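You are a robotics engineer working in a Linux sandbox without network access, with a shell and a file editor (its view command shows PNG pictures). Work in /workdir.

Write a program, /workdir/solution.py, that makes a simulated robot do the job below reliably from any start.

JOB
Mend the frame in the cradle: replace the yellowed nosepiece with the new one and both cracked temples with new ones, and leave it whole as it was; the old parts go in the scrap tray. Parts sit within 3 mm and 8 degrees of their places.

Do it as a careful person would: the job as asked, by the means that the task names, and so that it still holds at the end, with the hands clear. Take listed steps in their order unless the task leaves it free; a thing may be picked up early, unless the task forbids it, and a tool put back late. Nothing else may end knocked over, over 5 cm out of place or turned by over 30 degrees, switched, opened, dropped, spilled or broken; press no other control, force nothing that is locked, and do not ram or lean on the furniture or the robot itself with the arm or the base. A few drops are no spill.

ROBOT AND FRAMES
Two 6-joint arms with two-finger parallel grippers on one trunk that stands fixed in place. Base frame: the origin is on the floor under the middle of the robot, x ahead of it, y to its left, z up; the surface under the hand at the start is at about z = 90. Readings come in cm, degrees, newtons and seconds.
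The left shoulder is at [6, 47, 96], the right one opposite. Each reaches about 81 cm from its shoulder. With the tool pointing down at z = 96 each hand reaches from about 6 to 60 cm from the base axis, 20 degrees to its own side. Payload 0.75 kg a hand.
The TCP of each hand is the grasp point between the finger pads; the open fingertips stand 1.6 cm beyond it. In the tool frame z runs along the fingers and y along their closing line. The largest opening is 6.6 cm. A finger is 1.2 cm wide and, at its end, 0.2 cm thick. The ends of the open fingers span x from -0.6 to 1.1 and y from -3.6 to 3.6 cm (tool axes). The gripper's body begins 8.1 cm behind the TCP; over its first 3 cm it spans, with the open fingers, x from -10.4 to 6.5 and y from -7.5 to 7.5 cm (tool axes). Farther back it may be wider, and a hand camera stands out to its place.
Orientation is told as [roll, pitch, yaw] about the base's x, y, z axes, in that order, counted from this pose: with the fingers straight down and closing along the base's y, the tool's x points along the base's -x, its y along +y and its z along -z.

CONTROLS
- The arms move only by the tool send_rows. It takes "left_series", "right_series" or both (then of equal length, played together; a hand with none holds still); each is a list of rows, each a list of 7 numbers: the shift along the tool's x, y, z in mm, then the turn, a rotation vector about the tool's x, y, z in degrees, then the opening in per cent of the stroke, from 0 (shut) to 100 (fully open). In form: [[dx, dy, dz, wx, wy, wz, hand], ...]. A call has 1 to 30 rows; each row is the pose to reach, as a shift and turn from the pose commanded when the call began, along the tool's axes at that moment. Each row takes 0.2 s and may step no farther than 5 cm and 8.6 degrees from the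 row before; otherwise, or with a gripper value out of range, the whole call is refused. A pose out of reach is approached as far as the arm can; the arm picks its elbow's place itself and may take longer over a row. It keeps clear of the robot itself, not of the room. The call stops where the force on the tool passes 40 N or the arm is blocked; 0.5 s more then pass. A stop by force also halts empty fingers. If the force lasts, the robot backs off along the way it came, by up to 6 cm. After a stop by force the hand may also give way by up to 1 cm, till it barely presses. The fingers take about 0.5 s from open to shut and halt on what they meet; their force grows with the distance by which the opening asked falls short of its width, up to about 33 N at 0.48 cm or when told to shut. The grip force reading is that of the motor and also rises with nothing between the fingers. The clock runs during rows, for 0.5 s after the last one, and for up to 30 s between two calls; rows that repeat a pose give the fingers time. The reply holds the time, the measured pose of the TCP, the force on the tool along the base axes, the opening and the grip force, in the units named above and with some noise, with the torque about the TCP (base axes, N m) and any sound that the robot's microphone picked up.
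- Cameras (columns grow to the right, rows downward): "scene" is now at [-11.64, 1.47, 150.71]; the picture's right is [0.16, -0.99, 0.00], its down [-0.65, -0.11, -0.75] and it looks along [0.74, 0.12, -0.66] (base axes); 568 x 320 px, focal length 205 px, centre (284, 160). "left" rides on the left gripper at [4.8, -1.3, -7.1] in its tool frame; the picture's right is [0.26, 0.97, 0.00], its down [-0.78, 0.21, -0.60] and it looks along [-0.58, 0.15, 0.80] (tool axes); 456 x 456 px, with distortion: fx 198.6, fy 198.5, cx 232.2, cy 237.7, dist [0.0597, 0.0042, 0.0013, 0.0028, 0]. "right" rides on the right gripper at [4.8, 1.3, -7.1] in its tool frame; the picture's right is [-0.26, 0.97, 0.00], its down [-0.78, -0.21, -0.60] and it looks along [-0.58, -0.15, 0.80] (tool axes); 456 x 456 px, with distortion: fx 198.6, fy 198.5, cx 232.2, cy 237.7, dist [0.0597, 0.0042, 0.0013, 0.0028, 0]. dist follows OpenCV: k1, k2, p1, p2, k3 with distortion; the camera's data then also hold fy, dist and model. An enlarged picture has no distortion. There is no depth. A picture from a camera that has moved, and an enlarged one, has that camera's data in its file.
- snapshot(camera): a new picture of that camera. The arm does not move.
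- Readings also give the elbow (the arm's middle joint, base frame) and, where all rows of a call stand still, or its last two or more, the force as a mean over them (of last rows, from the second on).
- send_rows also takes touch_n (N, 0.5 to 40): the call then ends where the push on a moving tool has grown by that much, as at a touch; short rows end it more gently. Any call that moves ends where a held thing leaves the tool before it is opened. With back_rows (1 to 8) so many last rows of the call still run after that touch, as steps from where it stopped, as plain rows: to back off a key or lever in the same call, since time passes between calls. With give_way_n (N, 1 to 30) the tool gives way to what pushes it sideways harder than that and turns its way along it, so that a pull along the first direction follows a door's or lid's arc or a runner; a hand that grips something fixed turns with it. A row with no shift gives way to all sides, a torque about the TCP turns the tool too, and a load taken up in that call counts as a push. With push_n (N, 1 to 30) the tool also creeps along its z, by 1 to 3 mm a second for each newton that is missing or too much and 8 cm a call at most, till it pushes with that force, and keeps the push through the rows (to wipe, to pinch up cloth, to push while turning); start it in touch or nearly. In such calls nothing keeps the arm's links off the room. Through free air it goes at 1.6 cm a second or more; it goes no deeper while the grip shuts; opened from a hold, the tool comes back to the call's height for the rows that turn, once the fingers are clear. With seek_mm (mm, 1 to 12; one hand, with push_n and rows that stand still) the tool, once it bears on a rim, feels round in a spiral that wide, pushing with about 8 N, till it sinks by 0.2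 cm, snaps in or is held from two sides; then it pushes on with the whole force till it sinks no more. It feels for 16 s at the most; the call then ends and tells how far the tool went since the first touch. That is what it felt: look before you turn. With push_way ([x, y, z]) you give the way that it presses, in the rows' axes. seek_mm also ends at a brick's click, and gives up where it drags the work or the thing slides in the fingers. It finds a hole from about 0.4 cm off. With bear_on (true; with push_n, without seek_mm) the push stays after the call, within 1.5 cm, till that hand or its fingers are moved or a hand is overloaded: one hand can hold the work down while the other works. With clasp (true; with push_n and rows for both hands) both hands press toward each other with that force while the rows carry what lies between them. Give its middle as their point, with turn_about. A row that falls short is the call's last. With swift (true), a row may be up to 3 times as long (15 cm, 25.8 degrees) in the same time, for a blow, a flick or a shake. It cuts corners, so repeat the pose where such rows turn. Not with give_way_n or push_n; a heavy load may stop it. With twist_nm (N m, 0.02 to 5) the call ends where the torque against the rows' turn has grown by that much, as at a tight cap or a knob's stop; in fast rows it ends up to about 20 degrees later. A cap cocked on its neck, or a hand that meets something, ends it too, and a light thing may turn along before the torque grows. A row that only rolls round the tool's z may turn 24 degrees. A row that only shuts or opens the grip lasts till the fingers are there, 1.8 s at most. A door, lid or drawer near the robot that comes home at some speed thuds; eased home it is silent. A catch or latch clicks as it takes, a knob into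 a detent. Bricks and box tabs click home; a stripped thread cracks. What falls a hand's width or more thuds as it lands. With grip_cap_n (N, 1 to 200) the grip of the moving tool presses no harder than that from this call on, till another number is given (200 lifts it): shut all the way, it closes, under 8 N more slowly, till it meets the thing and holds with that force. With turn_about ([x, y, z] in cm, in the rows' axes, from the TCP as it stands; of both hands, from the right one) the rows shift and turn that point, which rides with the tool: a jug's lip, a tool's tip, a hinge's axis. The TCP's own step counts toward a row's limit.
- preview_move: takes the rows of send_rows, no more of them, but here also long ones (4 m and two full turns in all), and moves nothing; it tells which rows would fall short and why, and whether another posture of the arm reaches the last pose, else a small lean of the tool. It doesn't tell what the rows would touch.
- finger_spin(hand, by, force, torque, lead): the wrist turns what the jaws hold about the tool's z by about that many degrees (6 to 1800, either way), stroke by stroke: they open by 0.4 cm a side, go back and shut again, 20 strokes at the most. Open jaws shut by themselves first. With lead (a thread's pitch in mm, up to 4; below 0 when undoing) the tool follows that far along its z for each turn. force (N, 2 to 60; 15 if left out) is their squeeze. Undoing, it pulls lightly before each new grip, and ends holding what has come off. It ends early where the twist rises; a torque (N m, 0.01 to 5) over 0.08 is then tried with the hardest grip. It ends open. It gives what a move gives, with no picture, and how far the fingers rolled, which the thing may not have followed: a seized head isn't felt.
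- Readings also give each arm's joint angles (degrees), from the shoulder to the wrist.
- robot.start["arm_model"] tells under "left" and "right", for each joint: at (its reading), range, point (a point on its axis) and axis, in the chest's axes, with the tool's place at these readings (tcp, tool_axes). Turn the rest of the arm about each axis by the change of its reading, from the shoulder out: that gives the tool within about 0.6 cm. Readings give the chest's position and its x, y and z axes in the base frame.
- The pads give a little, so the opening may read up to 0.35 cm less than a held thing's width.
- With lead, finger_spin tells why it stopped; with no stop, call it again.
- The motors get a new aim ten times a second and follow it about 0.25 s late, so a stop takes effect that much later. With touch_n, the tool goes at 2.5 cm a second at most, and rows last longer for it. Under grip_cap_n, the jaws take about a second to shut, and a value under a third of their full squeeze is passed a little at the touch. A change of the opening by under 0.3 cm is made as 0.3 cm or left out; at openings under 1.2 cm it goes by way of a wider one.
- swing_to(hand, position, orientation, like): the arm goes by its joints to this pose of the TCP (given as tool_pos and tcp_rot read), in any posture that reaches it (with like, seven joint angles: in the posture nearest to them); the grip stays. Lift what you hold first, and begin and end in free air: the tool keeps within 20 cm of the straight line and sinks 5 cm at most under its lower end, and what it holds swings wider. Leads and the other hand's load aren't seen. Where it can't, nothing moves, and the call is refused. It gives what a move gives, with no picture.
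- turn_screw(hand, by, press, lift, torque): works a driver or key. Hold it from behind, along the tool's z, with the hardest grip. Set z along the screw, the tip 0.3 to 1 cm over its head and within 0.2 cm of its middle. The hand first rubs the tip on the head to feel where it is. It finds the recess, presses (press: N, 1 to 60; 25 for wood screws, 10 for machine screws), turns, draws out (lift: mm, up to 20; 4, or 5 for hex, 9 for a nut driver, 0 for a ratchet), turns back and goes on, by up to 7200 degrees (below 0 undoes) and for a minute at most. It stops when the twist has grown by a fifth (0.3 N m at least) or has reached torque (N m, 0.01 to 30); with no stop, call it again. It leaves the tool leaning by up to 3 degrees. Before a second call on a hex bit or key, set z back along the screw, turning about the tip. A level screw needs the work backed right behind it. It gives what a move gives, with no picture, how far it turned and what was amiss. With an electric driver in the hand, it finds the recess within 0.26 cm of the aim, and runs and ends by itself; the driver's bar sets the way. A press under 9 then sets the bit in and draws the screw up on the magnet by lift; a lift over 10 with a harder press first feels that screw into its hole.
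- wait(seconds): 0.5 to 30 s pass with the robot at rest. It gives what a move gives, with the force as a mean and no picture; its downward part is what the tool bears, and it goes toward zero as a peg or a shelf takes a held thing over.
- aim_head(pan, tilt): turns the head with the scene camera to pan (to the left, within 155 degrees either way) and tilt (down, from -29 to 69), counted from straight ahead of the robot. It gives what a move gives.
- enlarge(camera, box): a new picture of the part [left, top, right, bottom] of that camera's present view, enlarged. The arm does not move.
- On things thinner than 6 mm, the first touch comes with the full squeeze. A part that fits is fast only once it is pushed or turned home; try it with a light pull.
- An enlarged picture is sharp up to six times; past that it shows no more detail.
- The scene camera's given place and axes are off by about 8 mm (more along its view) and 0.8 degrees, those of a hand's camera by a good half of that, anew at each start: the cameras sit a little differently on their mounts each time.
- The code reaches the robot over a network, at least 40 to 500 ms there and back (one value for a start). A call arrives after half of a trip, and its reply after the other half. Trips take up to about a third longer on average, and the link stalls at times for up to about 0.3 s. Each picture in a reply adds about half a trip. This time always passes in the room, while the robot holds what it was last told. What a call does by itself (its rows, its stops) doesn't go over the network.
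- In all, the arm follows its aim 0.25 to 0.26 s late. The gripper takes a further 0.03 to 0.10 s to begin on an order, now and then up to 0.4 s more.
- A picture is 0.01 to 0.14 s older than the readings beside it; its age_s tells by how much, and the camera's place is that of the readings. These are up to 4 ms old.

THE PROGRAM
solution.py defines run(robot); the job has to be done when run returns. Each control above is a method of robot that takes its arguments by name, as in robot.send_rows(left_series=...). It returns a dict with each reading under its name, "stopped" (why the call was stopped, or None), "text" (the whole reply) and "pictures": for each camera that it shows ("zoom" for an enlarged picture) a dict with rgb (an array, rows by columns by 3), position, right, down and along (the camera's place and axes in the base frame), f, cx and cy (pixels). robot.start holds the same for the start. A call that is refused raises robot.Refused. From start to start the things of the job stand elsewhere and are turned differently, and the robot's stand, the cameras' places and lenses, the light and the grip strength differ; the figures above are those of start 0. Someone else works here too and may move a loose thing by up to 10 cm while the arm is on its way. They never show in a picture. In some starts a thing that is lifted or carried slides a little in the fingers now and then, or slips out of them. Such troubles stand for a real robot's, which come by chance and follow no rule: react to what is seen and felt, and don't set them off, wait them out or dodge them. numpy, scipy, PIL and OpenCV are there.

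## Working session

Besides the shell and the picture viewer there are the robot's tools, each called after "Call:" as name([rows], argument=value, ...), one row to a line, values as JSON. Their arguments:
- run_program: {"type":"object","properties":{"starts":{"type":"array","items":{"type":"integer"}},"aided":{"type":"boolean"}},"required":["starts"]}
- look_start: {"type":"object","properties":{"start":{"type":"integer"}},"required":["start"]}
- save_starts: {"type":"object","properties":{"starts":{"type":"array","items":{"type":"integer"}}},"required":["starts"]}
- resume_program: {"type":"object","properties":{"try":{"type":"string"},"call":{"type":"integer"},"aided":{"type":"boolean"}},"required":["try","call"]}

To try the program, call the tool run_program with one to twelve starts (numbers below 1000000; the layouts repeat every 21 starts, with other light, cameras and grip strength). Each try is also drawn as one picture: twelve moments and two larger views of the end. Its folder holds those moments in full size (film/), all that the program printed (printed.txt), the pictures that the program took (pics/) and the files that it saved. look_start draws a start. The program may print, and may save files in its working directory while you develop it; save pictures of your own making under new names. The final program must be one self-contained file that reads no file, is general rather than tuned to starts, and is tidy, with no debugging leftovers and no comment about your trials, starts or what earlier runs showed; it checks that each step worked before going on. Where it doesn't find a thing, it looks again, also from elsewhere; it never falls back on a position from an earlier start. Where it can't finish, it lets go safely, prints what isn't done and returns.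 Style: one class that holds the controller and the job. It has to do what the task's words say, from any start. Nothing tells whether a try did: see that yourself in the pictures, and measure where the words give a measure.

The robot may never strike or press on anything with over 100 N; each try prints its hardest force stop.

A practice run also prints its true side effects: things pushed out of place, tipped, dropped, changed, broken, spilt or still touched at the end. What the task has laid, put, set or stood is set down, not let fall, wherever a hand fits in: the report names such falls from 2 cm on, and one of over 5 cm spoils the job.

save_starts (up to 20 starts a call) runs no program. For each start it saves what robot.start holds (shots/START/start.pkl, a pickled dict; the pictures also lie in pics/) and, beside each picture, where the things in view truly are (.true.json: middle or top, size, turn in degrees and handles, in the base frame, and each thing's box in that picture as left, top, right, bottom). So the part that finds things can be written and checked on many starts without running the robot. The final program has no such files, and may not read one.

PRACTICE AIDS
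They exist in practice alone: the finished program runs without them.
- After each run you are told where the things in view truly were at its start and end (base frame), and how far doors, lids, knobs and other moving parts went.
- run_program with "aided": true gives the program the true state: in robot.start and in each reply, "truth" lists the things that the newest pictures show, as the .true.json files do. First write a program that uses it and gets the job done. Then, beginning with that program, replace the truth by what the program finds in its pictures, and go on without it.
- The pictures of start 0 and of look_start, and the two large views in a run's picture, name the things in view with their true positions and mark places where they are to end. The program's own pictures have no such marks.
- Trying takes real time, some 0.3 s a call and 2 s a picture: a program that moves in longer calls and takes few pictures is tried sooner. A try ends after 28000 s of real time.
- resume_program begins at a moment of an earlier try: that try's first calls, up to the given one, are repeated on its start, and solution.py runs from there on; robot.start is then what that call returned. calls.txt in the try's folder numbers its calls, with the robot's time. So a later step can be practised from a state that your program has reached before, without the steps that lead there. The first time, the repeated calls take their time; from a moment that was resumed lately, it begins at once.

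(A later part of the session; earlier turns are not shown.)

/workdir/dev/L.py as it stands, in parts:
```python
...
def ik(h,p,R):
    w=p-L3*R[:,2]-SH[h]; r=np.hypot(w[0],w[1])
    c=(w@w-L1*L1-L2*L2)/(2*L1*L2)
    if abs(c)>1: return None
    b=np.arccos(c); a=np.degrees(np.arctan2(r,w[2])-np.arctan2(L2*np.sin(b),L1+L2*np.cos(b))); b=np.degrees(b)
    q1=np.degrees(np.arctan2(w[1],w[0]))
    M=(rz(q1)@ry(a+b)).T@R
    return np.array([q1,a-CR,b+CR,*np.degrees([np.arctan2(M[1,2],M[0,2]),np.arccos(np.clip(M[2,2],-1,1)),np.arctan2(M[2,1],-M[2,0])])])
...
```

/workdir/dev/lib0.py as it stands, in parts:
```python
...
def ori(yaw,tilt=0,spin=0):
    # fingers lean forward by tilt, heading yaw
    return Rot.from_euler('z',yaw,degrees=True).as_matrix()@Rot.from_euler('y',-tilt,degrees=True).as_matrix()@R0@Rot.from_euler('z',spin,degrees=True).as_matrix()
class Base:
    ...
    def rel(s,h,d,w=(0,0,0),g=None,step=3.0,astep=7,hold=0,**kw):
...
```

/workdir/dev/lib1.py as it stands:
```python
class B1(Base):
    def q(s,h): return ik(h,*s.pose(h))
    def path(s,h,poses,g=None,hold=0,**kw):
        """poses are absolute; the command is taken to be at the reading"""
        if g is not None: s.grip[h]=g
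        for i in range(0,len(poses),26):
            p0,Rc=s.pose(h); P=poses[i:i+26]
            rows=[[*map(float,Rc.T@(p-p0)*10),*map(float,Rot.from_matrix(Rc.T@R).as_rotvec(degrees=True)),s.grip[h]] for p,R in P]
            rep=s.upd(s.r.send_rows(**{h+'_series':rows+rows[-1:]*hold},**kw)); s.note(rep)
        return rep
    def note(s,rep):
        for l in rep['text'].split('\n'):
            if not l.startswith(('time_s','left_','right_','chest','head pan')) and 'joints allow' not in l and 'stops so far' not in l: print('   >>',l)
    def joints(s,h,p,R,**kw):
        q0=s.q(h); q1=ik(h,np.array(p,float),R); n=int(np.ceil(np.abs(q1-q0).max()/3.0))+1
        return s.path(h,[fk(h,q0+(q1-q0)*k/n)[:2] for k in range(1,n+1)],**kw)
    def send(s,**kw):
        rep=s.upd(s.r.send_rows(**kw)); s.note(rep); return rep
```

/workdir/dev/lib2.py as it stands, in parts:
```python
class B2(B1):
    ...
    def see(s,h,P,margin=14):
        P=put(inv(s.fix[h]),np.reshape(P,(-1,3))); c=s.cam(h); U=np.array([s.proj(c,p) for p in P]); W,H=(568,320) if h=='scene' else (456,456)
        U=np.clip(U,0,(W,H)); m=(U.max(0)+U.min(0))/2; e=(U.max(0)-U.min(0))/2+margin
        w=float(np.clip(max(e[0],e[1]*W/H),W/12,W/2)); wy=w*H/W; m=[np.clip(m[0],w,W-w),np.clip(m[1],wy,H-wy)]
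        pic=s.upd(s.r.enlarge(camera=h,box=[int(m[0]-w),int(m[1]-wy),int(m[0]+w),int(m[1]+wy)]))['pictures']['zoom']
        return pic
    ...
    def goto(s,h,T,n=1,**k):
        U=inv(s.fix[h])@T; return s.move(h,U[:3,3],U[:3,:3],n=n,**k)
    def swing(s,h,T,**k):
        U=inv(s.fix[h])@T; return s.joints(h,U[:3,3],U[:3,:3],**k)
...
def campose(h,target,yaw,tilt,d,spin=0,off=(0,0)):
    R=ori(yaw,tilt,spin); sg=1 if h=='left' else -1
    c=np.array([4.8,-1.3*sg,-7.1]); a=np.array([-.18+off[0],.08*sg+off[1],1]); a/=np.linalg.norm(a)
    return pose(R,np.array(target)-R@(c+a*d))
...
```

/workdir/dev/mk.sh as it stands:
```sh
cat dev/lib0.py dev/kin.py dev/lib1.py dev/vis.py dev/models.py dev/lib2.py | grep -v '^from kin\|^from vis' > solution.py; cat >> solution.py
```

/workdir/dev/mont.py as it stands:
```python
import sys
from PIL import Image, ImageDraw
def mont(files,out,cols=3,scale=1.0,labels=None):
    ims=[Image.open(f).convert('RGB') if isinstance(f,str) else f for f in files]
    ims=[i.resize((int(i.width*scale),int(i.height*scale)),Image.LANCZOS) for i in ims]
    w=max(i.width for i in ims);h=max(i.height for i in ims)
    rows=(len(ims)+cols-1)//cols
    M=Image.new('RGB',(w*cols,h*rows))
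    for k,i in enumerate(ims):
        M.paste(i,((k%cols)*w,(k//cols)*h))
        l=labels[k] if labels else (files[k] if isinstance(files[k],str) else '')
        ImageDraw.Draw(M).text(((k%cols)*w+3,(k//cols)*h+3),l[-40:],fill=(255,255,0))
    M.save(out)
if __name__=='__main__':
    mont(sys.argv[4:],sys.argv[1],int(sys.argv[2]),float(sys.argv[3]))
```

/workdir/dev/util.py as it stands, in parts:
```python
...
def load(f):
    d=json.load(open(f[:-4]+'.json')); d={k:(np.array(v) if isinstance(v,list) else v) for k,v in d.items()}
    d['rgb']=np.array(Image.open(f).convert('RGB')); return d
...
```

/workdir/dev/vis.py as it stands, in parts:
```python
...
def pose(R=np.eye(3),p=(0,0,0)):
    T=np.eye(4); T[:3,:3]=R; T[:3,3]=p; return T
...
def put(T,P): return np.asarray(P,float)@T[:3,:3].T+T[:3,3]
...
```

```bash
cd /workdir; ls runs/006_start0/pics runs/005_start0/pics runs/002_start0/pics | head -120; python3 dev/mont.py dev/m.png 4 0.8 $(ls runs/006_start0/pics/*.png | head -16); cat runs/006_start0/solution.py | tail -40; cat runs/005_start0/solution.py | tail -32
```

```text
runs/002_start0/pics:
000_left.json
000_left.png
000_right.json
000_right.png
000_scene.json
000_scene.png
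001_zoom.json
001_zoom.png
004_left.json
004_left.png
005_zoom.json
005_zoom.png
006_zoom.json
006_zoom.png
007_zoom.json
007_zoom.png
009_zoom.json
009_zoom.png
011_right.json
011_right.png
012_zoom.json
012_zoom.png
013_zoom.json
013_zoom.png
014_zoom.json
014_zoom.png

runs/005_start0/pics:
000_left.json
000_left.png
000_right.json
000_right.png
000_scene.json
000_scene.png
012_zoom.json
012_zoom.png
015_zoom.json
015_zoom.png
018_left.json
018_left.png
024_zoom.json
024_zoom.png
029_zoom.json
029_zoom.png
033_zoom.json
033_zoom.png
038_zoom.json
038_zoom.png

runs/006_start0/pics:
051_right.json
051_right.png
052_zoom.json
052_zoom.png
057_right.json
057_right.png
058_zoom.json
058_zoom.png
062_right.json
062_right.png
063_zoom.json
063_zoom.png
067_right.json
067_right.png
068_zoom.json
068_zoom.png
076_right.json
076_right.png
077_zoom.json
077_zoom.png
082_right.json
082_right.png
083_zoom.json
083_zoom.png
087_right.json
087_right.png
088_zoom.json
088_zoom.png
092_right.json
092_right.png
093_zoom.json
093_zoom.png
098_right.json
098_right.png
099_zoom.json
099_zoom.png
            if not l.startswith(('time_s','left_','right_','chest','head pan')) and 'joints allow' not in l: print('   >>',l)
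    def joints(s,h,p,R,**kw):
        q0=s.q(h); q1=ik(h,np.array(p,float),R); n=int(np.ceil(np.abs(q1-q0).max()/3.0))+1
        return s.path(h,[fk(h,q0+(q1-q0)*k/n)[:2] for k in range(1,n+1)],**kw)
    def send(s,**kw):
        rep=s.upd(s.r.send_rows(**kw)); s.note(rep); return rep
def campose(h,target,yaw,tilt,d,spin=0,off=(0,0)):
    """hand pose whose camera sees target at distance d, in the free part of the view"""
    R=ori(yaw,tilt,spin); sg=1 if h=='left' else -1
    c=np.array([4.8,-1.3*sg,-7.1]); a=np.array([-.18+off[0],.08*sg+off[1],1]); a/=np.linalg.norm(a)
    return np.array(target)-R@(c+a*d),R
def run(robot):
    b=B1(robot); C=np.array([40,-1,90.]); b.grip={'left':0,'right':0}
    b.rel('right',[-3,-2,3]); b.rel('right',[-5,-2,3]); b.rel('right',[0,0,0],g=100,hold=2)
    b.rel('left',[-3,3,0]); b.show('left')
    foot=np.array([38.3,8.3,95]); out=[]
    def look(name,T,yaw,tilt,d,w=38,spin=0,**k):
        p,R=campose('right',T,yaw,tilt,d,spin,**k)
        if ik('right',p,R) is None: print('no',name); return
        b.joints('right',p,R); b.move('right',p,R)
        s=b.snap('right'); z=b.zoom('right',T,w); out.append((name,b.pose('right'),s,z))
    look('foot1',foot,20,55,12)
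    look('foot2',foot,-10,55,12)
    b.rel('left',[0,12,6])
    S=C+[1.1,6.35,2.5]
    look('sock1',S,20,45,12)
    look('sock2',S,20,15,12)
    look('sock3',S,40,-5,13)
    N=C+[.3,0,2.6]
    look('nose1',N,0,35,12)
    look('nose2',N,-10,55,12)
    b.rel('right',[-3,0,12]); b.joints('right',[38,-27,114],ori(30,0))
    N=np.array([49.3,-25.4,90.6])
    look('new0',N,60,0,22)
    b.joints('right',[46,-35,108],ori(90,10))
    look('new1',N,90,10,12)
    look('new2',N,90,55,12)
    look('new3',N,45,55,12)
    look('new4',N,130,50,12)
    pickle.dump(out,open('views.pkl','wb'))
        if g is not None: s.grip[h]=g
        for i in range(0,len(poses),26):
            p0,Rc=s.pose(h); P=poses[i:i+26]
            rows=[[*map(float,Rc.T@(p-p0)*10),*map(float,Rot.from_matrix(Rc.T@R).as_rotvec(degrees=True)),s.grip[h]] for p,R in P]
            rep=s.upd(s.r.send_rows(**{h+'_series':rows+rows[-1:]*hold},**kw)); s.note(rep)
        return rep
    def note(s,rep):
        for l in rep['text'].split('\n'):
            if not l.startswith(('time_s','left_','right_','chest','head pan')) and 'joints allow' not in l: print('   >>',l)
    def joints(s,h,p,R,**kw):
        q0=s.q(h); q1=ik(h,np.array(p,float),R); n=int(np.ceil(np.abs(q1-q0).max()/3.0))+1
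        return s.path(h,[fk(h,q0+(q1-q0)*k/n)[:2] for k in range(1,n+1)],**kw)
    def send(s,**kw):
        rep=s.upd(s.r.send_rows(**kw)); s.note(rep); return rep
def run(robot):
    b=B1(robot); C=np.array([40,-1,90.])
    Rh=ori(30,45,-90); tip=C+[0.3,3.2,2.0]; ph=tip-1.6*Rh[:,2]
    Rp=ori(-90,45,0); pp=C+[1.1,6.35,8.5]-.7*Rp[:,2]
    b.joints('left',pp-7*Rp[:,2]+[0,3,3],Rp,g=45); b.move('left',pp-7*Rp[:,2],Rp)
    b.joints('right',[25,-15,112],ori(30,30,-45),g=0)
    b.joints('right',ph-9*Rh[:,2]+[-3,0,0],Rh)
    b.move('right',ph+[0,0,2],Rh,n=2); b.show('right')
    b.move('right',ph+[0,0,1],Rh,n=1); b.show('right')
    b.zoom('left',C+[0,3,2],70)
    way=[float(v) for v in Rh.T@[0,0,-1]]
    b.send(right_series=[[0,0,0,0,0,0,0]]*10,push_n=25,push_way=way,bear_on=True); b.show('right')
    b.zoom('left',C+[0,3,2],70); b.truth('front')
    b.move('left',pp,Rp,n=2); b.show('left'); b.snap('left')
    b.rel('left',[0,0,0],g=0,hold=3); b.show('left')
    for i in range(14):
        b.rel('left',[0,0,.3]); b.show('left'); print('      R',b.last['right_tool_pos'],b.last['right_ft_force'])
        if i%3==2: b.zoom('right',C+[1.1,6.35,3],50); b.truth('front','cracked')
```

View /workdir/dev/m.png

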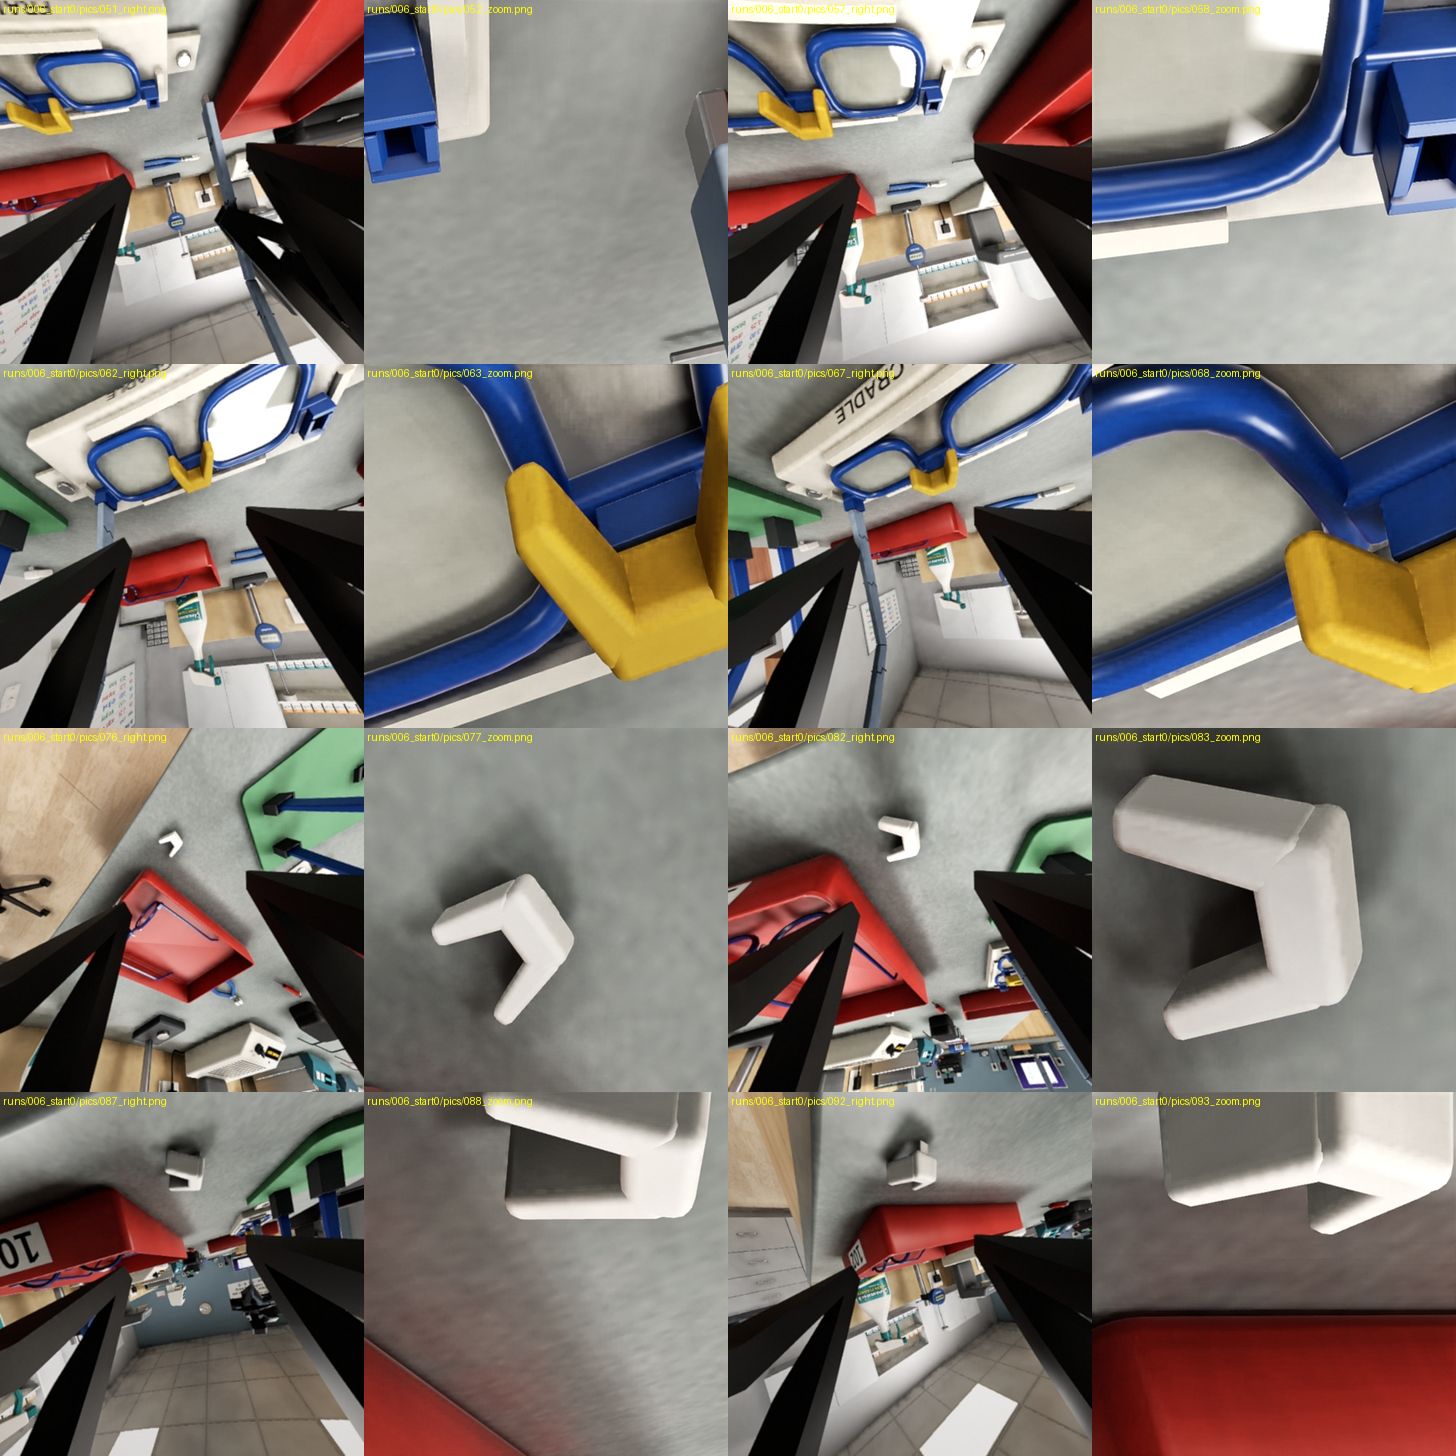

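```bash
cd /workdir; for r in 008 009 010; do echo == $r; sed -n '/^def run/,$p' runs/${r}_start2/solution.py; done; head -c 3500 runs/009_start2/printed.txt
```

```text
== 008
def run(robot):
    b=B2(robot); F=pose(p=[40,19,90]); W=frame(FP); h='left'
    hide=[put(F,P+[.9,0,2.35]) for P in nose(NP)]+[put(F,P+[1.,6.35*s,2.5]) for P in temple(TP)[:2] for s in (1,-1)]
    T=campose(h,[39.5,19,91.5],0,30,17)
    b.swing(h,pose(T[:3,:3],T[:3,3]+[-2,0,8])); b.goto(h,T); print(b.q(h))
    print(b.locate(h,W,F,'blue',hide)); print(b.locate(h,W,F,'blue',hide,False))
    def rec(tag,pic):
        q=b.q(h); s=''
        if pic:
            b.locate(h,W,F,'blue',hide,False); t=b.true(h); qt=ik(h,t[:3,3],t[:3,:3]); s=f'err {t[:3,3]-b.pose(h)[0]} {angle(b.fix[h][:3,:3])} dq {qt-q}'
        print(tag,q-q0,b.torques(h),s)
    q0=b.q(h)
    for j in range(6):
        e=np.eye(6)[j]*(.35 if j<3 else .7)
        for k,d in enumerate([1]*4+[-1]*8+[1]*4):
            b.jrows(h,[e*d]); rec(f'j{j} {d:+d}',k in(3,11))
    for amp in (1,1,1.5,1.5):
      for rep in (1,2):
        b.rel(h,np.random.default_rng(b.n).normal(size=3)*.5); b.n+=1; rec('moved',False)
        A=np.array([.6,.6,.7,1.2,1.2,1.2])*amp; n=24//rep
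        b.jrows(h,[A*(1-k/n)*(-1)**k for k in range(n+1) for _ in range(rep)]); rec(f'dither {amp} {rep}',True)
== 009
def run(robot):
    b=B2(robot); h='left'; rng=np.random.default_rng(1)
    for base in (pose(ori(0,50),[38,22,110]),pose(ori(0,55),[40,-3,104])):
      b.swing(h,pose(base[:3,:3],base[:3,3]+[-2,0,5])); b.goto(h,base); print(b.q(h))
      peg=base[:3,:3].T@[0,0,-6]
      for mode in ('plain','d8','d14','d14s','d24'):
        E=[]
        for t in range(4):
            T=base@pose(turn(rng.normal(size=3)*.5),rng.normal(size=3)*.3); qt=ik(h,T[:3,3],T[:3,:3]); e=[]
            for it in range(6):
                dq=qt-b.q(h); A=np.array([.55,.6,.55,1.,1.,1.])
                if mode=='plain': rows=[dq]
                elif mode=='d14s': n=7; rows=[dq+.8*A*(1-k/n)*(-1)**k for k in range(n+1) for _ in (0,1)]
                else: n=int(mode[1:]); rows=[dq+A*(1-k/n)*(-1)**k for k in range(n+1)]
                b.jrows(h,rows); e.append(10*np.linalg.norm(put(b.T(h),peg)-put(T,peg)))
            E.append(e)
        print(mode,np.mean(E,0),np.max(E,0))
== 010
def run(robot):
    b=B2(robot); h='left'; rng=np.random.default_rng(1); log={}
    base=pose(ori(0,50),[38,22,112])
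    b.swing(h,pose(base[:3,:3],base[:3,3]+[-2,0,5])); b.goto(h,base)
    def rec(k): log.setdefault(k,[]).append(np.r_[b.q(h),b.torques(h),b.pose(h)[0],b.last['time_s']])
    for i in range(12): b.send(left_series=[[0,0,0,0,0,0,100]]); rec('zero')
    for i in range(12): b.upd(robot.wait(seconds=1)); rec('wait')
    for i in range(12): b.send(left_series=[[0,0,0,0,0,0,100]]*6); rec('zero6')
    for n in (1,8):
        b.rel(h,[0,0,3]); b.rel(h,[0,0,-1.5])
        for i in range(14): b.rel(h,[0,0,-.2],step=.2/n+1e-6); rec(f'down{n}')
    b.rel(h,[0,0,3]); b.rel(h,[0,0,-1.5])
    for i in range(14): b.rel(h,[0,0,-.05]); rec('tiny')
    for i in range(40): b.jrows(h,[np.array([0,0,0,0,.1,0])]); rec('q5')
    for i in range(40): b.jrows(h,[np.array([.05,0,0,0,0,0])]); rec('q1')
    pickle.dump(log,open('log.pkl','wb'))
[-56.63 -11.59 108.03  48.    59.68 -72.89]
plain [2.96 3.12 1.98 2.12 1.23 1.6 ] [5.42 5.18 3.34 3.57 1.81 3.05]
d8 [1.75 2.13 1.71 1.35 1.76 1.07] [2.55 3.29 2.41 2.05 2.54 1.62]
d14 [2.6  1.67 1.29 1.54 1.54 1.11] [3.51 2.2  1.77 2.31 2.92 1.82]
d14s [1.73 1.63 1.75 1.52 0.95 1.14] [2.5  2.37 2.33 2.21 1.26 1.83]
d24 [1.41 1.48 1.42 1.5  1.32 0.55] [2.11 2.3  1.62 2.15 1.68 0.88]
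[-71.05  38.14  51.66  53.82  74.47 -79.24]
plain [7.68 2.27 1.49 2.26 4.17 3.61] [15.97  4.91  3.    3.33  8.64  7.01]
d8 [4.79 1.58 1.99 3.14 1.34 1.88] [6.16 3.3  2.68 6.55 1.94 3.38]
d14 [4.46 2.61 3.2  1.49 1.48 1.86] [7.49 4.18 4.88 2.13 1.7  2.23]
d14s [3.3  2.26 1.59 2.72 2.33 2.64] [5.49 2.79 3.67 5.56 3.76 3.27]
d24 [2.5  2.01 1.32 1.48 2.39 1.59] [4.74 3.66 1.94 2.63 4.38 2.82]
```

```bash
cd /workdir; python3 - <<'E'
import pickle,numpy as np
import matplotlib
E
python3 - <<'E'
import pickle,numpy as np
np.set_printoptions(precision=2,suppress=True,linewidth=170)
L=pickle.load(open('runs/010_start2/log.pkl','rb'))
for k in ('down1','q5','q1'):
    A=np.array(L[k]); A[:,:6]-=A[0,:6]; A[:,12:15]-=A[0,12:15]
    print(k); print(A[:,:15] if k=='down1' else A[:,[4,10] if k=='q5' else [0,6]].T)
E
grep -v "^ " runs/008_start2/printed.txt | cut -c1-110 | sed -n 4,52p
```

```text
down1
[[ 0.    0.    0.    0.    0.    0.   -0.5  -0.93 -2.    0.48 -0.8   0.06  0.    0.    0.  ]
 [ 0.02 -0.03  0.33  0.09 -0.25 -0.29 -0.26 -0.86 -1.74  0.47 -0.58  0.06  0.    0.01 -0.16]
 [ 0.01 -0.04  1.    0.3  -0.75 -0.67 -0.45 -0.67 -1.88  0.43 -0.82  0.06 -0.01  0.   -0.5 ]
 [-0.01 -0.03  1.31  0.45 -0.91 -1.09 -0.07 -1.04 -1.93  0.62 -0.61  0.07 -0.02  0.01 -0.67]
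 [ 0.06  0.01  1.62  0.55 -1.21 -1.3  -0.18 -0.88 -1.83  0.53 -0.61  0.07  0.02  0.02 -0.85]
 [ 0.    0.01  2.06  0.73 -1.47 -1.71 -0.1  -0.71 -1.52  0.46 -0.5   0.1  -0.01  0.01 -1.08]
 [ 0.07 -0.04  2.47  0.81 -1.86 -1.93  0.17 -0.92 -1.28  0.46 -0.18  0.06  0.    0.02 -1.27]
 [ 0.   -0.03  2.67  0.94 -1.89 -2.23 -0.42 -1.16 -1.95  0.52 -0.61  0.07 -0.03  0.03 -1.38]
 [ 0.05 -0.08  3.14  1.05 -2.31 -2.52 -0.15 -1.23 -2.19  0.66 -0.66  0.05 -0.03  0.04 -1.6 ]
 [-0.03 -0.05  3.49  1.26 -2.43 -2.91 -0.44 -0.85 -1.86  0.47 -0.68  0.06 -0.06  0.05 -1.8 ]
 [-0.01 -0.04  3.99  1.47 -2.77 -3.27 -0.15 -1.15 -1.91  0.56 -0.51  0.04 -0.06  0.07 -2.07]
 [ 0.01 -0.02  4.3   1.59 -3.01 -3.52  0.01 -0.68 -1.62  0.52 -0.53  0.06 -0.05  0.08 -2.24]
 [ 0.04 -0.05  4.73  1.71 -3.4  -3.82 -0.3  -0.5  -1.43  0.38 -0.54  0.09 -0.06  0.08 -2.45]
 [-0.01 -0.04  5.    1.98 -3.52 -4.22 -0.21 -0.91 -2.05  0.62 -0.7   0.05 -0.06  0.1  -2.57]]
q5
[[ 0.    0.05  0.03  0.02  0.36  0.43  0.43  0.4   0.51  0.39  0.98  0.85  0.97  0.96  1.14  1.38  1.36  1.31  1.69  1.57  1.9   2.12  2.12  2.38  2.38  2.39  2.5
   2.5   2.59  2.5   3.56  3.33  3.14  3.33  3.33  3.31  4.04  4.06  4.08  4.08]
 [-0.53 -0.63 -0.59 -0.29  0.17 -0.14 -0.57 -0.26 -0.43 -0.78  0.06 -0.28 -0.33 -0.09  0.11  0.58  0.2   0.25  0.54 -0.4   0.16 -0.1  -0.13  0.64  0.46  0.51  0.47
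   0.48 -0.02 -0.08  1.01  0.34 -0.34  0.04  0.04 -0.7   1.07  0.96  0.28  0.3 ]]
q1
[[ 0.    0.03 -0.01 -0.01 -0.    0.06  0.01  0.02  0.02  0.05  0.11  0.13  0.16  0.17  0.28  0.55  0.6   0.77  0.77  0.79  0.8   0.8   0.83  0.83  0.8   0.81  0.98
   1.03  1.04  1.05  1.12  1.15  1.27  1.34  1.48  1.61  1.61  1.63  1.64  1.64]
 [-0.01  0.15 -0.08 -0.05 -0.3  -0.49 -0.   -0.14  0.03  0.23 -0.07 -0.37 -0.32 -0.4  -0.22 -0.36 -0.4  -0.57 -0.42  0.02  0.1  -0.24 -0.73 -0.46 -0.42 -0.03 -0.58
  -1.12 -0.8  -0.39 -0.04 -0.72 -0.54 -0.41 -0.76 -0.46 -0.59 -0.83 -0.11 -0.41]]
j0 +1 [ 0.54  0.11  0.14  0.17 -0.28 -0.15] [-0.24 -0.62 -0.26  0.01  0.17  0.02] 
j0 +1 [ 0.8   0.18  0.14  0.12 -0.24 -0.11] [ 0.33 -0.48  0.86 -0.03  0.69  0.01] 
j0 +1 [ 1.11  0.2   0.1   0.13 -0.18 -0.18] [-0.2  -0.51 -0.41  0.05 -0.09 -0.01] 
j0 +1 [ 1.46  0.22  0.11  0.13 -0.23 -0.16] [ 0.03 -0.7  -0.57  0.17 -0.06 -0.03] err [-0.97 -0.78  1.1 ] [ 0.
j0 -1 [ 1.48  0.2   0.16  0.13 -0.26 -0.15] [ 0.09 -0.32  0.08  0.08  0.13  0.05] 
j0 -1 [ 1.44  0.26  0.11  0.19 -0.16 -0.21] [ 0.5  -0.38  0.55  0.07  0.59 -0.03] 
j0 -1 [ 1.1   0.24  0.14  0.05 -0.2  -0.  ] [ 0.64 -0.26  0.4   0.16  0.37 -0.05] 
j0 -1 [ 0.7   0.23  0.19  0.11 -0.14 -0.05] [ 0.67 -0.64 -0.35  0.38  0.06  0.05] 
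j0 -1 [ 0.3   0.26  0.16  0.04  0.21 -0.02] [ 0.44 -0.4   1.42 -0.03  1.02  0.07] 
j0 -1 [ 0.14  0.28  0.12 -0.13  0.16 -0.06] [ 0.24 -0.27  0.48  0.14  0.55  0.08] 
j0 -1 [-0.57  0.33  0.1   0.14  0.15 -0.05] [ 0.57 -0.48  0.21  0.1   0.33 -0.  ] 
j0 -1 [-0.65  0.26  0.21  0.07 -0.04 -0.1 ] [ 0.26 -0.17 -0.45  0.25 -0.07  0.  ] err [-1.05 -0.74  1.06] [ 0.
j0 +1 [-0.67  0.25  0.25 -0.01 -0.23 -0.09] [-0.09 -0.67 -1.03  0.21 -0.25 -0.03] 
j0 +1 [-0.65  0.27  0.21 -0.08 -0.09 -0.03] [-0.2  -0.19  0.52 -0.21  0.35 -0.09] 
j0 +1 [-0.34  0.33  0.18 -0.08  0.09 -0.03] [-0.21  0.41  1.41 -0.34  0.6  -0.01] 
j0 +1 [ 0.17  0.35  0.11 -0.11 -0.13  0.1 ] [-0.37 -0.42 -0.44 -0.04 -0.02  0.05] 
j1 +1 [ 0.23  0.38  0.1  -0.1  -0.13  0.06] [ 0.03 -0.78 -0.18  0.07  0.25 -0.05] 
j1 +1 [ 0.24  0.85  0.19  0.02 -0.23  0.03] [ 0.19 -0.19  0.41 -0.11  0.37 -0.04] 
j1 +1 [ 0.23  1.3   0.11  0.03 -0.02  0.14] [ 0.11 -0.14  0.98 -0.27  0.62 -0.06] 
j1 +1 [ 0.3   1.32  0.21  0.04 -0.15  0.14] [-0.37 -1.08 -0.27 -0.04  0.34  0.02] err [-1.05 -0.75  1.05] [ 0.
j1 -1 [0.28 1.36 0.19 0.04 0.06 0.12] [-0.26  0.11  0.9  -0.29  0.41 -0.03] 
j1 -1 [0.28 1.35 0.17 0.04 0.08 0.13] [ 0.48  0.19  0.8  -0.07  0.52 -0.06] 
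j1 -1 [ 0.32  1.36  0.15 -0.11  0.07  0.16] [-1.02  0.6  -1.18 -0.07 -1.09  0.02] 
j1 -1 [0.29 1.36 0.13 0.07 0.2  0.14] [-0.1   0.42 -1.33  0.22 -0.94  0.02] 
j1 -1 [0.3  0.88 0.14 0.17 0.08 0.1 ] [-0.19  0.75 -0.86  0.08 -0.79  0.02] 
j1 -1 [ 0.27  0.54  0.14 -0.2   0.12  0.15] [-0.26  1.07 -0.24 -0.17 -0.58 -0.09] 
j1 -1 [ 0.32  0.11  0.15 -0.07 -0.03  0.21] [-0.62  0.95 -0.51 -0.11 -0.7   0.03] 
j1 -1 [ 0.31  0.05  0.13 -0.07  0.1   0.14] [-0.45  1.34  0.5  -0.34 -0.44 -0.03] err [-1.   -0.73  1.08] [ 0.
j1 +1 [ 0.3   0.01  0.13 -0.07 -0.09  0.15] [-0.23  0.51 -1.37  0.17 -1.01  0.02] 
j1 +1 [ 0.29  0.02  0.1  -0.07 -0.06  0.15] [ 0.16 -0.48 -1.02  0.23 -0.4   0.  ] 
j1 +1 [ 0.34 -0.04  0.22  0.05 -0.4   0.11] [ 0.04 -0.2  -0.19  0.09 -0.07  0.03] 
j1 +1 [ 0.33  0.03  0.2   0.06 -0.22  0.07] [-0.15 -1.17 -0.61  0.1   0.21 -0.  ] 
j2 +1 [ 0.32  0.33  0.11 -0.17  0.05  0.1 ] [-0.06 -0.84 -0.22  0.02  0.16 -0.07] 
j2 +1 [ 0.33  0.32  0.54 -0.08 -0.16  0.16] [ 0.07 -1.32 -1.61  0.31 -0.45 -0.02] 
j2 +1 [ 0.33  0.32  1.07  0.11 -0.3  -0.16] [-0.3  -1.25 -1.83  0.32 -0.52  0.07] 
j2 +1 [ 0.34  0.3   1.31  0.32 -0.23 -0.18] [ 0.37 -1.12 -1.36  0.39 -0.35  0.03] err [-1.07 -0.74  1.05] [ 0.
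j2 -1 [ 0.33  0.29  1.36  0.33 -0.26 -0.21] [-0.32 -0.43 -0.27 -0.03 -0.11  0.02] 
j2 -1 [ 0.35  0.31  1.27 -0.04 -0.14 -0.06] [ 0.27  0.5   1.79 -0.27  0.89 -0.05] 
j2 -1 [ 0.3   0.34  1.06  0.01  0.23 -0.22] [ 0.7   0.8   2.72 -0.37  1.35 -0.01] 
j2 -1 [ 0.34  0.34  0.72 -0.16  0.16  0.13] [ 0.28  0.51  1.84 -0.3   1.05 -0.01] 
j2 -1 [ 0.34  0.3   0.39  0.1  -0.05 -0.13] [ 0.31  1.1   2.8  -0.43  1.26  0.01] 
j2 -1 [ 0.36  0.32 -0.03 -0.    0.08 -0.06] [ 0.63  0.61  2.34 -0.17  1.39  0.05] 
j2 -1 [ 0.35  0.39 -0.38 -0.02  0.19 -0.12] [ 0.5   0.99  2.65 -0.3   1.38  0.04] 
j2 -1 [ 0.32  0.36 -0.73 -0.2   0.13  0.1 ] [ 0.45  0.71  2.75 -0.44  1.59 -0.07] err [-0.98 -0.76  1.11] [ 0.
j2 +1 [ 0.33  0.35 -0.74 -0.15  0.01  0.09] [-0.02 -0.59  0.03 -0.08  0.34  0.01] 
j2 +1 [ 0.3   0.36 -0.72 -0.03 -0.04 -0.01] [-0.4  -1.26 -1.32  0.15 -0.41 -0.03] 
j2 +1 [ 0.35  0.38 -0.64 -0.14 -0.16  0.14] [-0.12 -0.76 -1.35  0.26 -0.42  0.03] 
j2 +1 [ 0.34  0.38 -0.08  0.12 -0.19  0.02] [ 0.15 -1.25 -1.72  0.42 -0.51  0.02] 
j3 +1 [ 0.32  0.38 -0.09  0.61  0.03  0.01] [-0.21 -0.92 -0.8   0.01 -0.21 -0.01] Traceback (most recent call last):
  File "<stdin>", line 2, in <module>
ModuleNotFoundError: No module named 'matplotlib'
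```

```bash
cd /workdir; python3 - <<'E'
import pickle,numpy as np
np.set_printoptions(precision=2,suppress=True,linewidth=170)
L=pickle.load(open('runs/010_start2/log.pkl','rb'))
for k in ('zero','tiny','down8'):
    A=np.array(L[k]); A[:,:6]-=A[0,:6]; A[:,12:16]-=A[0,12:16]
    print(k); print(A)
A=np.array(L['q5']); A[:,:6]-=A[0,:6]; A[:,12:16]-=A[0,12:16]; print(A[26:])
E
grep -n "" runs/010_start2/printed.txt | head; python3 -c "
import pickle;d=pickle.load(open('shots/0/start.pkl','rb'));print(d['text']);print(d.keys());print(d['arm_model']['left'])"
```

```text
zero
[[ 0.    0.    0.    0.    0.    0.   -0.33 -1.34 -1.53  0.39 -0.25  0.07  0.    0.    0.    0.  ]
 [-0.02  0.03 -0.1  -0.13  0.1   0.09 -0.21 -1.21 -1.57  0.41 -0.33  0.03 -0.02 -0.02  0.01  0.8 ]
 [-0.05  0.07 -0.1  -0.06  0.18  0.02 -0.33 -1.64 -1.6   0.42 -0.17  0.07 -0.02 -0.01 -0.01  1.6 ]
 [-0.03  0.08 -0.08 -0.05  0.15  0.   -0.09 -1.19 -1.3   0.41 -0.13  0.07 -0.01 -0.01 -0.03  2.4 ]
 [-0.02  0.07 -0.04 -0.05  0.12 -0.01 -0.16 -0.84 -0.87  0.22 -0.08  0.06 -0.01  0.   -0.04  3.2 ]
 [ 0.03  0.04  0.08 -0.03  0.02 -0.05 -0.07 -1.07 -1.05  0.32 -0.04  0.07  0.    0.03 -0.09  4.  ]
 [ 0.03  0.03  0.11 -0.01  0.03  0.   -0.33 -0.96 -0.88  0.17 -0.06  0.05  0.    0.04 -0.1   4.8 ]
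 [ 0.03  0.04  0.14 -0.    0.   -0.03 -0.17 -1.13 -0.86  0.2   0.06  0.04  0.    0.04 -0.12  5.6 ]
 [ 0.06  0.03  0.16 -0.   -0.03 -0.02 -0.31 -0.87 -1.03  0.23 -0.19  0.05  0.01  0.05 -0.13  6.4 ]
 [ 0.06  0.03  0.18  0.01 -0.04 -0.04 -0.37 -0.47 -0.76  0.12 -0.2   0.05  0.01  0.05 -0.14  7.2 ]
 [ 0.02  0.13  0.09  0.06  0.08 -0.09 -0.05 -0.91 -0.91  0.29 -0.05  0.06  0.02  0.03 -0.14  8.1 ]
 [ 0.03  0.11  0.14  0.07  0.05 -0.12 -0.16 -0.67 -0.7   0.18 -0.05  0.08  0.02  0.04 -0.16  8.8 ]]
tiny
[[ 0.    0.    0.    0.    0.    0.   -0.77 -1.26 -1.9   0.38 -0.58  0.06  0.    0.    0.    0.  ]
 [ 0.08 -0.05  0.38  0.04 -0.16 -0.18 -0.32 -0.66 -1.69  0.47 -0.6   0.1  -0.01  0.09 -0.2   0.7 ]
 [ 0.04 -0.02  0.37  0.1  -0.04 -0.25 -0.23 -0.64 -1.86  0.52 -0.73  0.04 -0.02  0.1  -0.21  1.5 ]
 [ 0.08 -0.08  0.47  0.1  -0.42 -0.24 -0.43 -0.81 -1.75  0.46 -0.64  0.08  0.    0.04 -0.2   2.3 ]
 [ 0.04 -0.03  0.45  0.16 -0.32 -0.32 -0.21 -0.49 -1.3   0.31 -0.44  0.04  0.    0.04 -0.22  3.1 ]
 [ 0.02 -0.03  0.53  0.26 -0.53 -0.55 -0.34 -0.77 -1.38  0.36 -0.41  0.1   0.01 -0.01 -0.23  4.  ]
 [ 0.02  0.04  0.69  0.26 -0.6  -0.58 -0.44 -0.96 -1.57  0.35 -0.46  0.03  0.   -0.02 -0.38  4.8 ]
 [ 0.02  0.04  0.72  0.28 -0.63 -0.61 -0.36 -1.02 -1.65  0.43 -0.5   0.04  0.   -0.02 -0.4   5.6 ]
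 [ 0.02  0.01  0.87  0.35 -0.66 -0.85 -0.15 -0.95 -1.33  0.39 -0.41  0.05 -0.01  0.02 -0.46  6.4 ]
 [ 0.02  0.01  0.89  0.36 -0.68 -0.86  0.09 -0.95 -1.3   0.42 -0.33  0.04 -0.01  0.02 -0.47  7.2 ]
 [ 0.03 -0.    0.92  0.36 -0.7  -0.87  0.4  -0.81 -1.25  0.56 -0.33  0.07 -0.01  0.03 -0.48  8.  ]
 [ 0.    0.03  1.11  0.52 -0.65 -1.17 -0.07 -0.78 -1.71  0.54 -0.54  0.06 -0.02  0.08 -0.59  8.8 ]
 [ 0.02 -0.02  1.19  0.51 -0.76 -1.11  0.12 -0.79 -1.38  0.42 -0.32  0.04 -0.03  0.08 -0.61  9.6 ]
 [-0.02  0.02  1.4   0.66 -0.81 -1.37 -0.04 -0.65 -1.32  0.41 -0.37  0.08 -0.04  0.1  -0.74 10.4 ]]
down8
[[ 0.    0.    0.    0.    0.    0.   -0.3  -0.7  -1.85  0.51 -0.71  0.08  0.    0.    0.    0.  ]
 [-0.01 -0.06  0.21  0.07 -0.36 -0.26 -0.18 -1.14 -1.59  0.45 -0.37  0.08  0.   -0.06 -0.05  2.2 ]
 [-0.05 -0.08  0.67  0.26 -0.64 -0.65 -0.18 -1.4  -1.94  0.57 -0.44  0.07 -0.03 -0.05 -0.28  4.4 ]
 [-0.   -0.05  1.01  0.39 -0.9  -0.85 -0.05 -0.93 -1.39  0.42 -0.27  0.01 -0.01 -0.03 -0.47  6.6 ]
 [ 0.04  0.02  1.28  0.52 -1.17 -1.11 -0.18 -1.35 -1.53  0.4  -0.23  0.03  0.02 -0.04 -0.65  8.8 ]
 [ 0.02 -0.04  1.79  0.78 -1.6  -1.53 -0.12 -1.22 -1.44  0.41 -0.19  0.05  0.01 -0.04 -0.86 11.  ]
 [-0.03  0.01  1.91  0.86 -1.68 -1.71 -0.   -1.21 -1.58  0.53 -0.25  0.09  0.   -0.07 -0.95 13.2 ]
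 [ 0.07  0.07  2.4   0.96 -2.06 -1.99 -0.41 -1.45 -1.44  0.29 -0.27  0.03  0.02 -0.04 -1.26 15.4 ]
 [-0.02  0.08  2.65  1.23 -2.16 -2.47 -0.51 -1.04 -1.35  0.29 -0.32  0.08  0.   -0.04 -1.37 17.6 ]
 [-0.06  0.24  2.89  1.45 -2.31 -2.86 -0.21 -0.99 -1.26  0.32 -0.22  0.05  0.02 -0.07 -1.58 19.8 ]
 [ 0.02  0.23  3.33  1.58 -2.73 -3.08 -0.22 -0.97 -1.46  0.37 -0.35  0.04  0.04 -0.05 -1.8  22.  ]
 [ 0.06  0.28  3.6   1.68 -3.07 -3.31  0.01 -0.88 -1.41  0.44 -0.27  0.05  0.06 -0.08 -1.97 24.2 ]
 [-0.02  0.34  3.93  1.9  -3.2  -3.78 -0.39 -1.06 -1.58  0.36 -0.4   0.05  0.03 -0.08 -2.17 26.4 ]
 [-0.    0.33  4.32  2.06 -3.49 -4.17 -0.28 -1.21 -1.59  0.38 -0.32  0.01  0.02 -0.06 -2.37 28.6 ]]
[[-0.11  0.1   0.21  0.13  2.5  -0.33  0.27 -0.25  0.64 -0.19  0.47 -0.11 -0.22  0.81 -0.37 21.  ]
 [-0.11  0.1   0.21  0.13  2.5  -0.33  0.32 -0.4   0.56 -0.08  0.48 -0.07 -0.22  0.81 -0.37 21.8 ]
 [-0.14  0.14  0.16  0.16  2.59 -0.42  0.06  0.12  0.15 -0.02 -0.02 -0.03 -0.22  0.81 -0.37 22.6 ]
 [-0.11  0.1   0.21  0.13  2.5  -0.33 -0.08 -0.02 -0.03 -0.02 -0.08 -0.04 -0.22  0.81 -0.37 23.4 ]
 [-0.11  0.25  0.14  0.09  3.56 -0.22  0.53  0.19  1.61 -0.44  1.01 -0.06 -0.28  1.11 -0.51 24.4 ]
 [-0.12  0.22  0.19  0.14  3.33 -0.27 -0.04  0.14  0.51 -0.29  0.34 -0.06 -0.27  1.05 -0.5  25.2 ]
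 [-0.09  0.2   0.19  0.06  3.14 -0.2  -0.37  0.05 -0.58  0.01 -0.34 -0.05 -0.26  1.   -0.49 26.1 ]
 [-0.11  0.22  0.16  0.25  3.33 -0.24 -0.06 -0.3   0.02 -0.06  0.04 -0.01 -0.24  1.06 -0.46 26.8 ]
 [-0.11  0.22  0.16  0.25  3.33 -0.24  0.13 -0.15  0.05 -0.06  0.04 -0.03 -0.24  1.06 -0.46 27.7 ]
 [-0.08  0.22  0.17  0.24  3.31 -0.22 -0.56 -0.16 -1.13  0.26 -0.7   0.1  -0.23  1.07 -0.46 28.4 ]
 [-0.09  0.29  0.11  0.27  4.04 -0.23  0.9  -0.03  1.69 -0.16  1.07  0.11 -0.27  1.28 -0.51 29.2 ]
 [-0.12  0.29  0.1   0.27  4.06 -0.25  0.56 -0.07  1.55 -0.28  0.96  0.03 -0.28  1.27 -0.51 30.1 ]
 [-0.12  0.29  0.09  0.27  4.08 -0.23  0.39 -0.23  0.01  0.21  0.28  0.07 -0.28  1.27 -0.5  30.9 ]
 [-0.13  0.31  0.07  0.27  4.08 -0.24  0.3  -0.36 -0.04  0.15  0.3   0.02 -0.28  1.26 -0.5  31.7 ]]
time_s: 0.0
left_tool_pos: [27.15, 9.99, 111.26]
left_tcp_rot: [1.1, 0.5, -0.2]
left_ft_force: [0.4, -0.7, -0.1]
left_ft_torque: [-0.03, 0.05, 0.0]
left_finger_gap: 6.6
left_grasp_force: 0.0
left_joint angles: [60.3, 16.3, 0.0, 57.9, -0.1, 106.9, 60.0]
left_elbow: [12.99, 34.7, 123.11]
right_tool_pos: [30.0, -18.79, 111.31]
right_tcp_rot: [-0.9, 0.7, 0.2]
right_ft_force: [-0.2, -0.2, 0.0]
right_ft_torque: [-0.01, 0.05, -0.03]
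right_finger_gap: 6.6
right_grasp_force: 0.0
right_joint angles: [49.6, 3.9, 0.0, 75.0, 0.0, 102.2, 49.4]
right_elbow: [11.21, -40.9, 125.5]
chest position: [0.0, -0.01, 96.01]
chest axes: [[1.0, 0.0, 0.0], [0.0, 1.0, 0.0], [0.0, 0.0, 1.0]]
head pan, tilt: [9.2, 41.5]
dict_keys(['stopped', 'text', 'time_s', 'left_tool_pos', 'left_tcp_rot', 'left_ft_force', 'left_ft_torque', 'left_finger_gap', 'left_grasp_force', 'left_joint angles', 'left_elbow', 'right_tool_pos', 'right_tcp_rot', 'right_ft_force', 'right_ft_torque', 'right_finger_gap', 'right_grasp_force', 'right_joint angles', 'right_elbow', 'chest position', 'chest axes', 'head pan, tilt', 'pictures', 'arm_model'])
{'at': [60.29, 16.34, 0.0, 57.93, -0.07, 106.9, 60.01], 'range': [[-175.0, 175.0], [-104.0, 70.0], [0.0, 0.0], [2.0, 178.0], [-175.0, 175.0], [-105.0, 126.0], [-175.0, 175.0]], 'point': [[6.0, 47.0, -4.8], [6.0, 47.0, 0.0], [6.0, 47.0, 0.0], [13.02, 34.7, 27.11], [22.56, 17.98, 32.53], [27.33, 9.62, 35.24], [27.23, 9.82, 24.77]], 'axis': [[0.0, 0.0, -1.0], [0.8685, 0.4957, 0.0], [0.0, 0.0, 0.0], [0.8685, 0.4957, 0.0], [-0.4771, 0.836, -0.271], [0.8683, 0.496, 0.0012], [0.0092, -0.0185, 0.9998]], 'slides': [False, False, False, False, False, False, False], 'tcp': [27.15, 9.99, 15.27], 'tool_axes': [[-1.0, 0.0035, 0.0084], [0.0037, 0.9998, 0.0185], [-0.0084, 0.0185, -0.9998]]}
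```

```bash
cd /workdir; bash dev/mk.sh <<'E'
def run(robot):
    b=B2(robot); out=[]
    b.swing('right',pose(ori(20,-5),[33,-18,108])); b.swing('left',pose(ori(-20,-5),[33,14,112]))
    for g in (100,50,20,0):
        for h in ('left','right'):
            b.rel(h,[0,0,0],g=g,hold=3); gap=b.last[h+'_finger_gap']; print(h,g,gap)
            for sd in ((1,-1) if g>30 else (0,)):
                P=put(b.T(h),[[.5,sd*gap/2,1.6],[.5,sd*(gap/2+.5),-.5],[-.6,sd*gap/2,1.6]])
                out.append((h,gap,sd,b.T(h),b.see(h,P,22)))
    # the right hand's fingers, seen by the left camera
    b.swing('right',pose(ori(60,60),[38,-2,104]),g=20); tip=put(b.T('right'),[0,0,.5])
    for yaw,tilt,spin in ((-30,35,0),(-75,30,0),(-100,60,0),(-50,85,0)):
        T=campose('left',tip,yaw,tilt,15,spin)
        if ik('left',T[:3,3],T[:3,:3]) is None: print('no',yaw); continue
        b.swing('left',T,g=100); b.goto('left',T)
        out.append(('x',b.last['right_finger_gap'],0,b.T('right'),b.see('left',[tip],55)))
    pickle.dump(out,open('fing.pkl','wb'))
E
```

```text
(no output)
```

Call:
run_program(starts=[0])

```text
start 0: the program ran to its end; ended at 70 s after 39 calls; force stops 0; side effects: mend right old is still touched; picture: runs/011_start0/film.png
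truly, at the start (base frame, cm): glasses front middle [40.0, -1.0, 91.8], turned -90.0 degrees; new nosepiece middle [49.3, -25.4, 90.6], turned 81.0 degrees; new temple middle [39.6, -15.2, 97.9], turned -103.0 degrees; new temple middle [38.5, -19.9, 97.9], turned -103.0 degrees; cracked temple middle [39.9, 5.4, 98.9], turned -90.0 degrees; cracked temple middle [39.9, -7.3, 98.9], turned -90.0 degrees; scrap tray top [39.5, 17.5, 90.4], turned -90.0 degrees; spares board middle [35.6, -16.8, 91.7], turned -103.0 degrees; scrap tray middle [39.5, 17.5, 91.7], turned -90.0 degrees; blue round glasses left temple middle [55.4, -14.5, 92.9], turned to 0.0 degrees (shut 85.0, open 0.0); optical screwdriver middle [54.7, 17.4, 90.5], turned -84.0 degrees; glasses middle [62.0, -22.0, 92.5], turned 0.0 degrees; job tray middle [62.0, -14.0, 92.1], turned 0.0 degrees; right bench top drawer middle [41.6, -2.0, 77.3], slid to -0.0 (shut 0.0, open 29.0); black glasses case lid middle [57.0, 36.0, 94.6], turned to -0.0 degrees (shut 0.0, open 105.0); blue round glasses right temple middle [68.6, -14.5, 92.9], turned to 0.0 degrees (shut 85.0, open 0.0)
truly, at the end (base frame, cm): glasses front middle [40.0, -1.0, 91.9], turned -89.0 degrees; new temple middle [38.5, -19.9, 97.9], turned -103.0 degrees; yellowed nosepiece middle [40.2, -1.0, 92.7], turned -89.0 degrees; cracked temple middle [39.9, 5.3, 98.9], turned -89.0 degrees; cracked temple middle [40.2, -7.4, 98.9], turned -89.0 degrees; scrap tray top [39.5, 17.5, 90.4], turned -90.0 degrees; spares board middle [35.6, -16.8, 91.7], turned -103.0 degrees; scrap tray middle [39.5, 17.5, 91.7], turned -90.0 degrees; blue round glasses left temple middle [55.4, -14.5, 92.9], turned to 0.0 degrees (shut 85.0, open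 0.0); right bench top drawer middle [41.6, -2.0, 77.3], slid to -0.0 (shut 0.0, open 29.0); job tray middle [62.0, -14.0, 92.1], turned 0.0 degrees; optical screwdriver middle [54.7, 17.4, 90.5], turned -84.0 degrees; nose pad pliers middle [64.7, 8.1, 90.5], turned 80.0 degrees; glasses middle [62.0, -22.0, 92.5], turned 0.0 degrees; nose pad pliers arm middle [66.7, 7.4, 90.5], turned to -0.0 degrees (shut 0.0, open 25.0); blue round glasses right temple middle [68.6, -14.5, 92.9], turned to 0.0 degrees (shut 85.0, open 0.0)
truly, parts that move: blue round glasses left temple turns from 85 (shut) to 0 (open) degrees: 0 at the start, 0 to 0 on the way, 0 at the end; right bench top drawer slides from 0 (shut) to 290 (open) mm: -0 at the start, -0 to -0 on the way, -0 at the end; black glasses case lid turns from 0 (shut) to 105 (open) degrees: -0 at the start, -0 to -0 on the way, -0 at the end; blue round glasses right temple turns from 85 (shut) to 0 (open) degrees: 0 at the start, 0 to 0 on the way, 0 at the end; nose pad pliers arm turns from 0 (shut) to 25 (open) degrees: -0 at the start, -0 to -0 on the way, -0 at the end
left 100 6.6
right 100 6.6
left 50 3.3
right 50 3.3
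left 20 1.3
right 20 1.3
left 0 0.0
right 0 0.0
```

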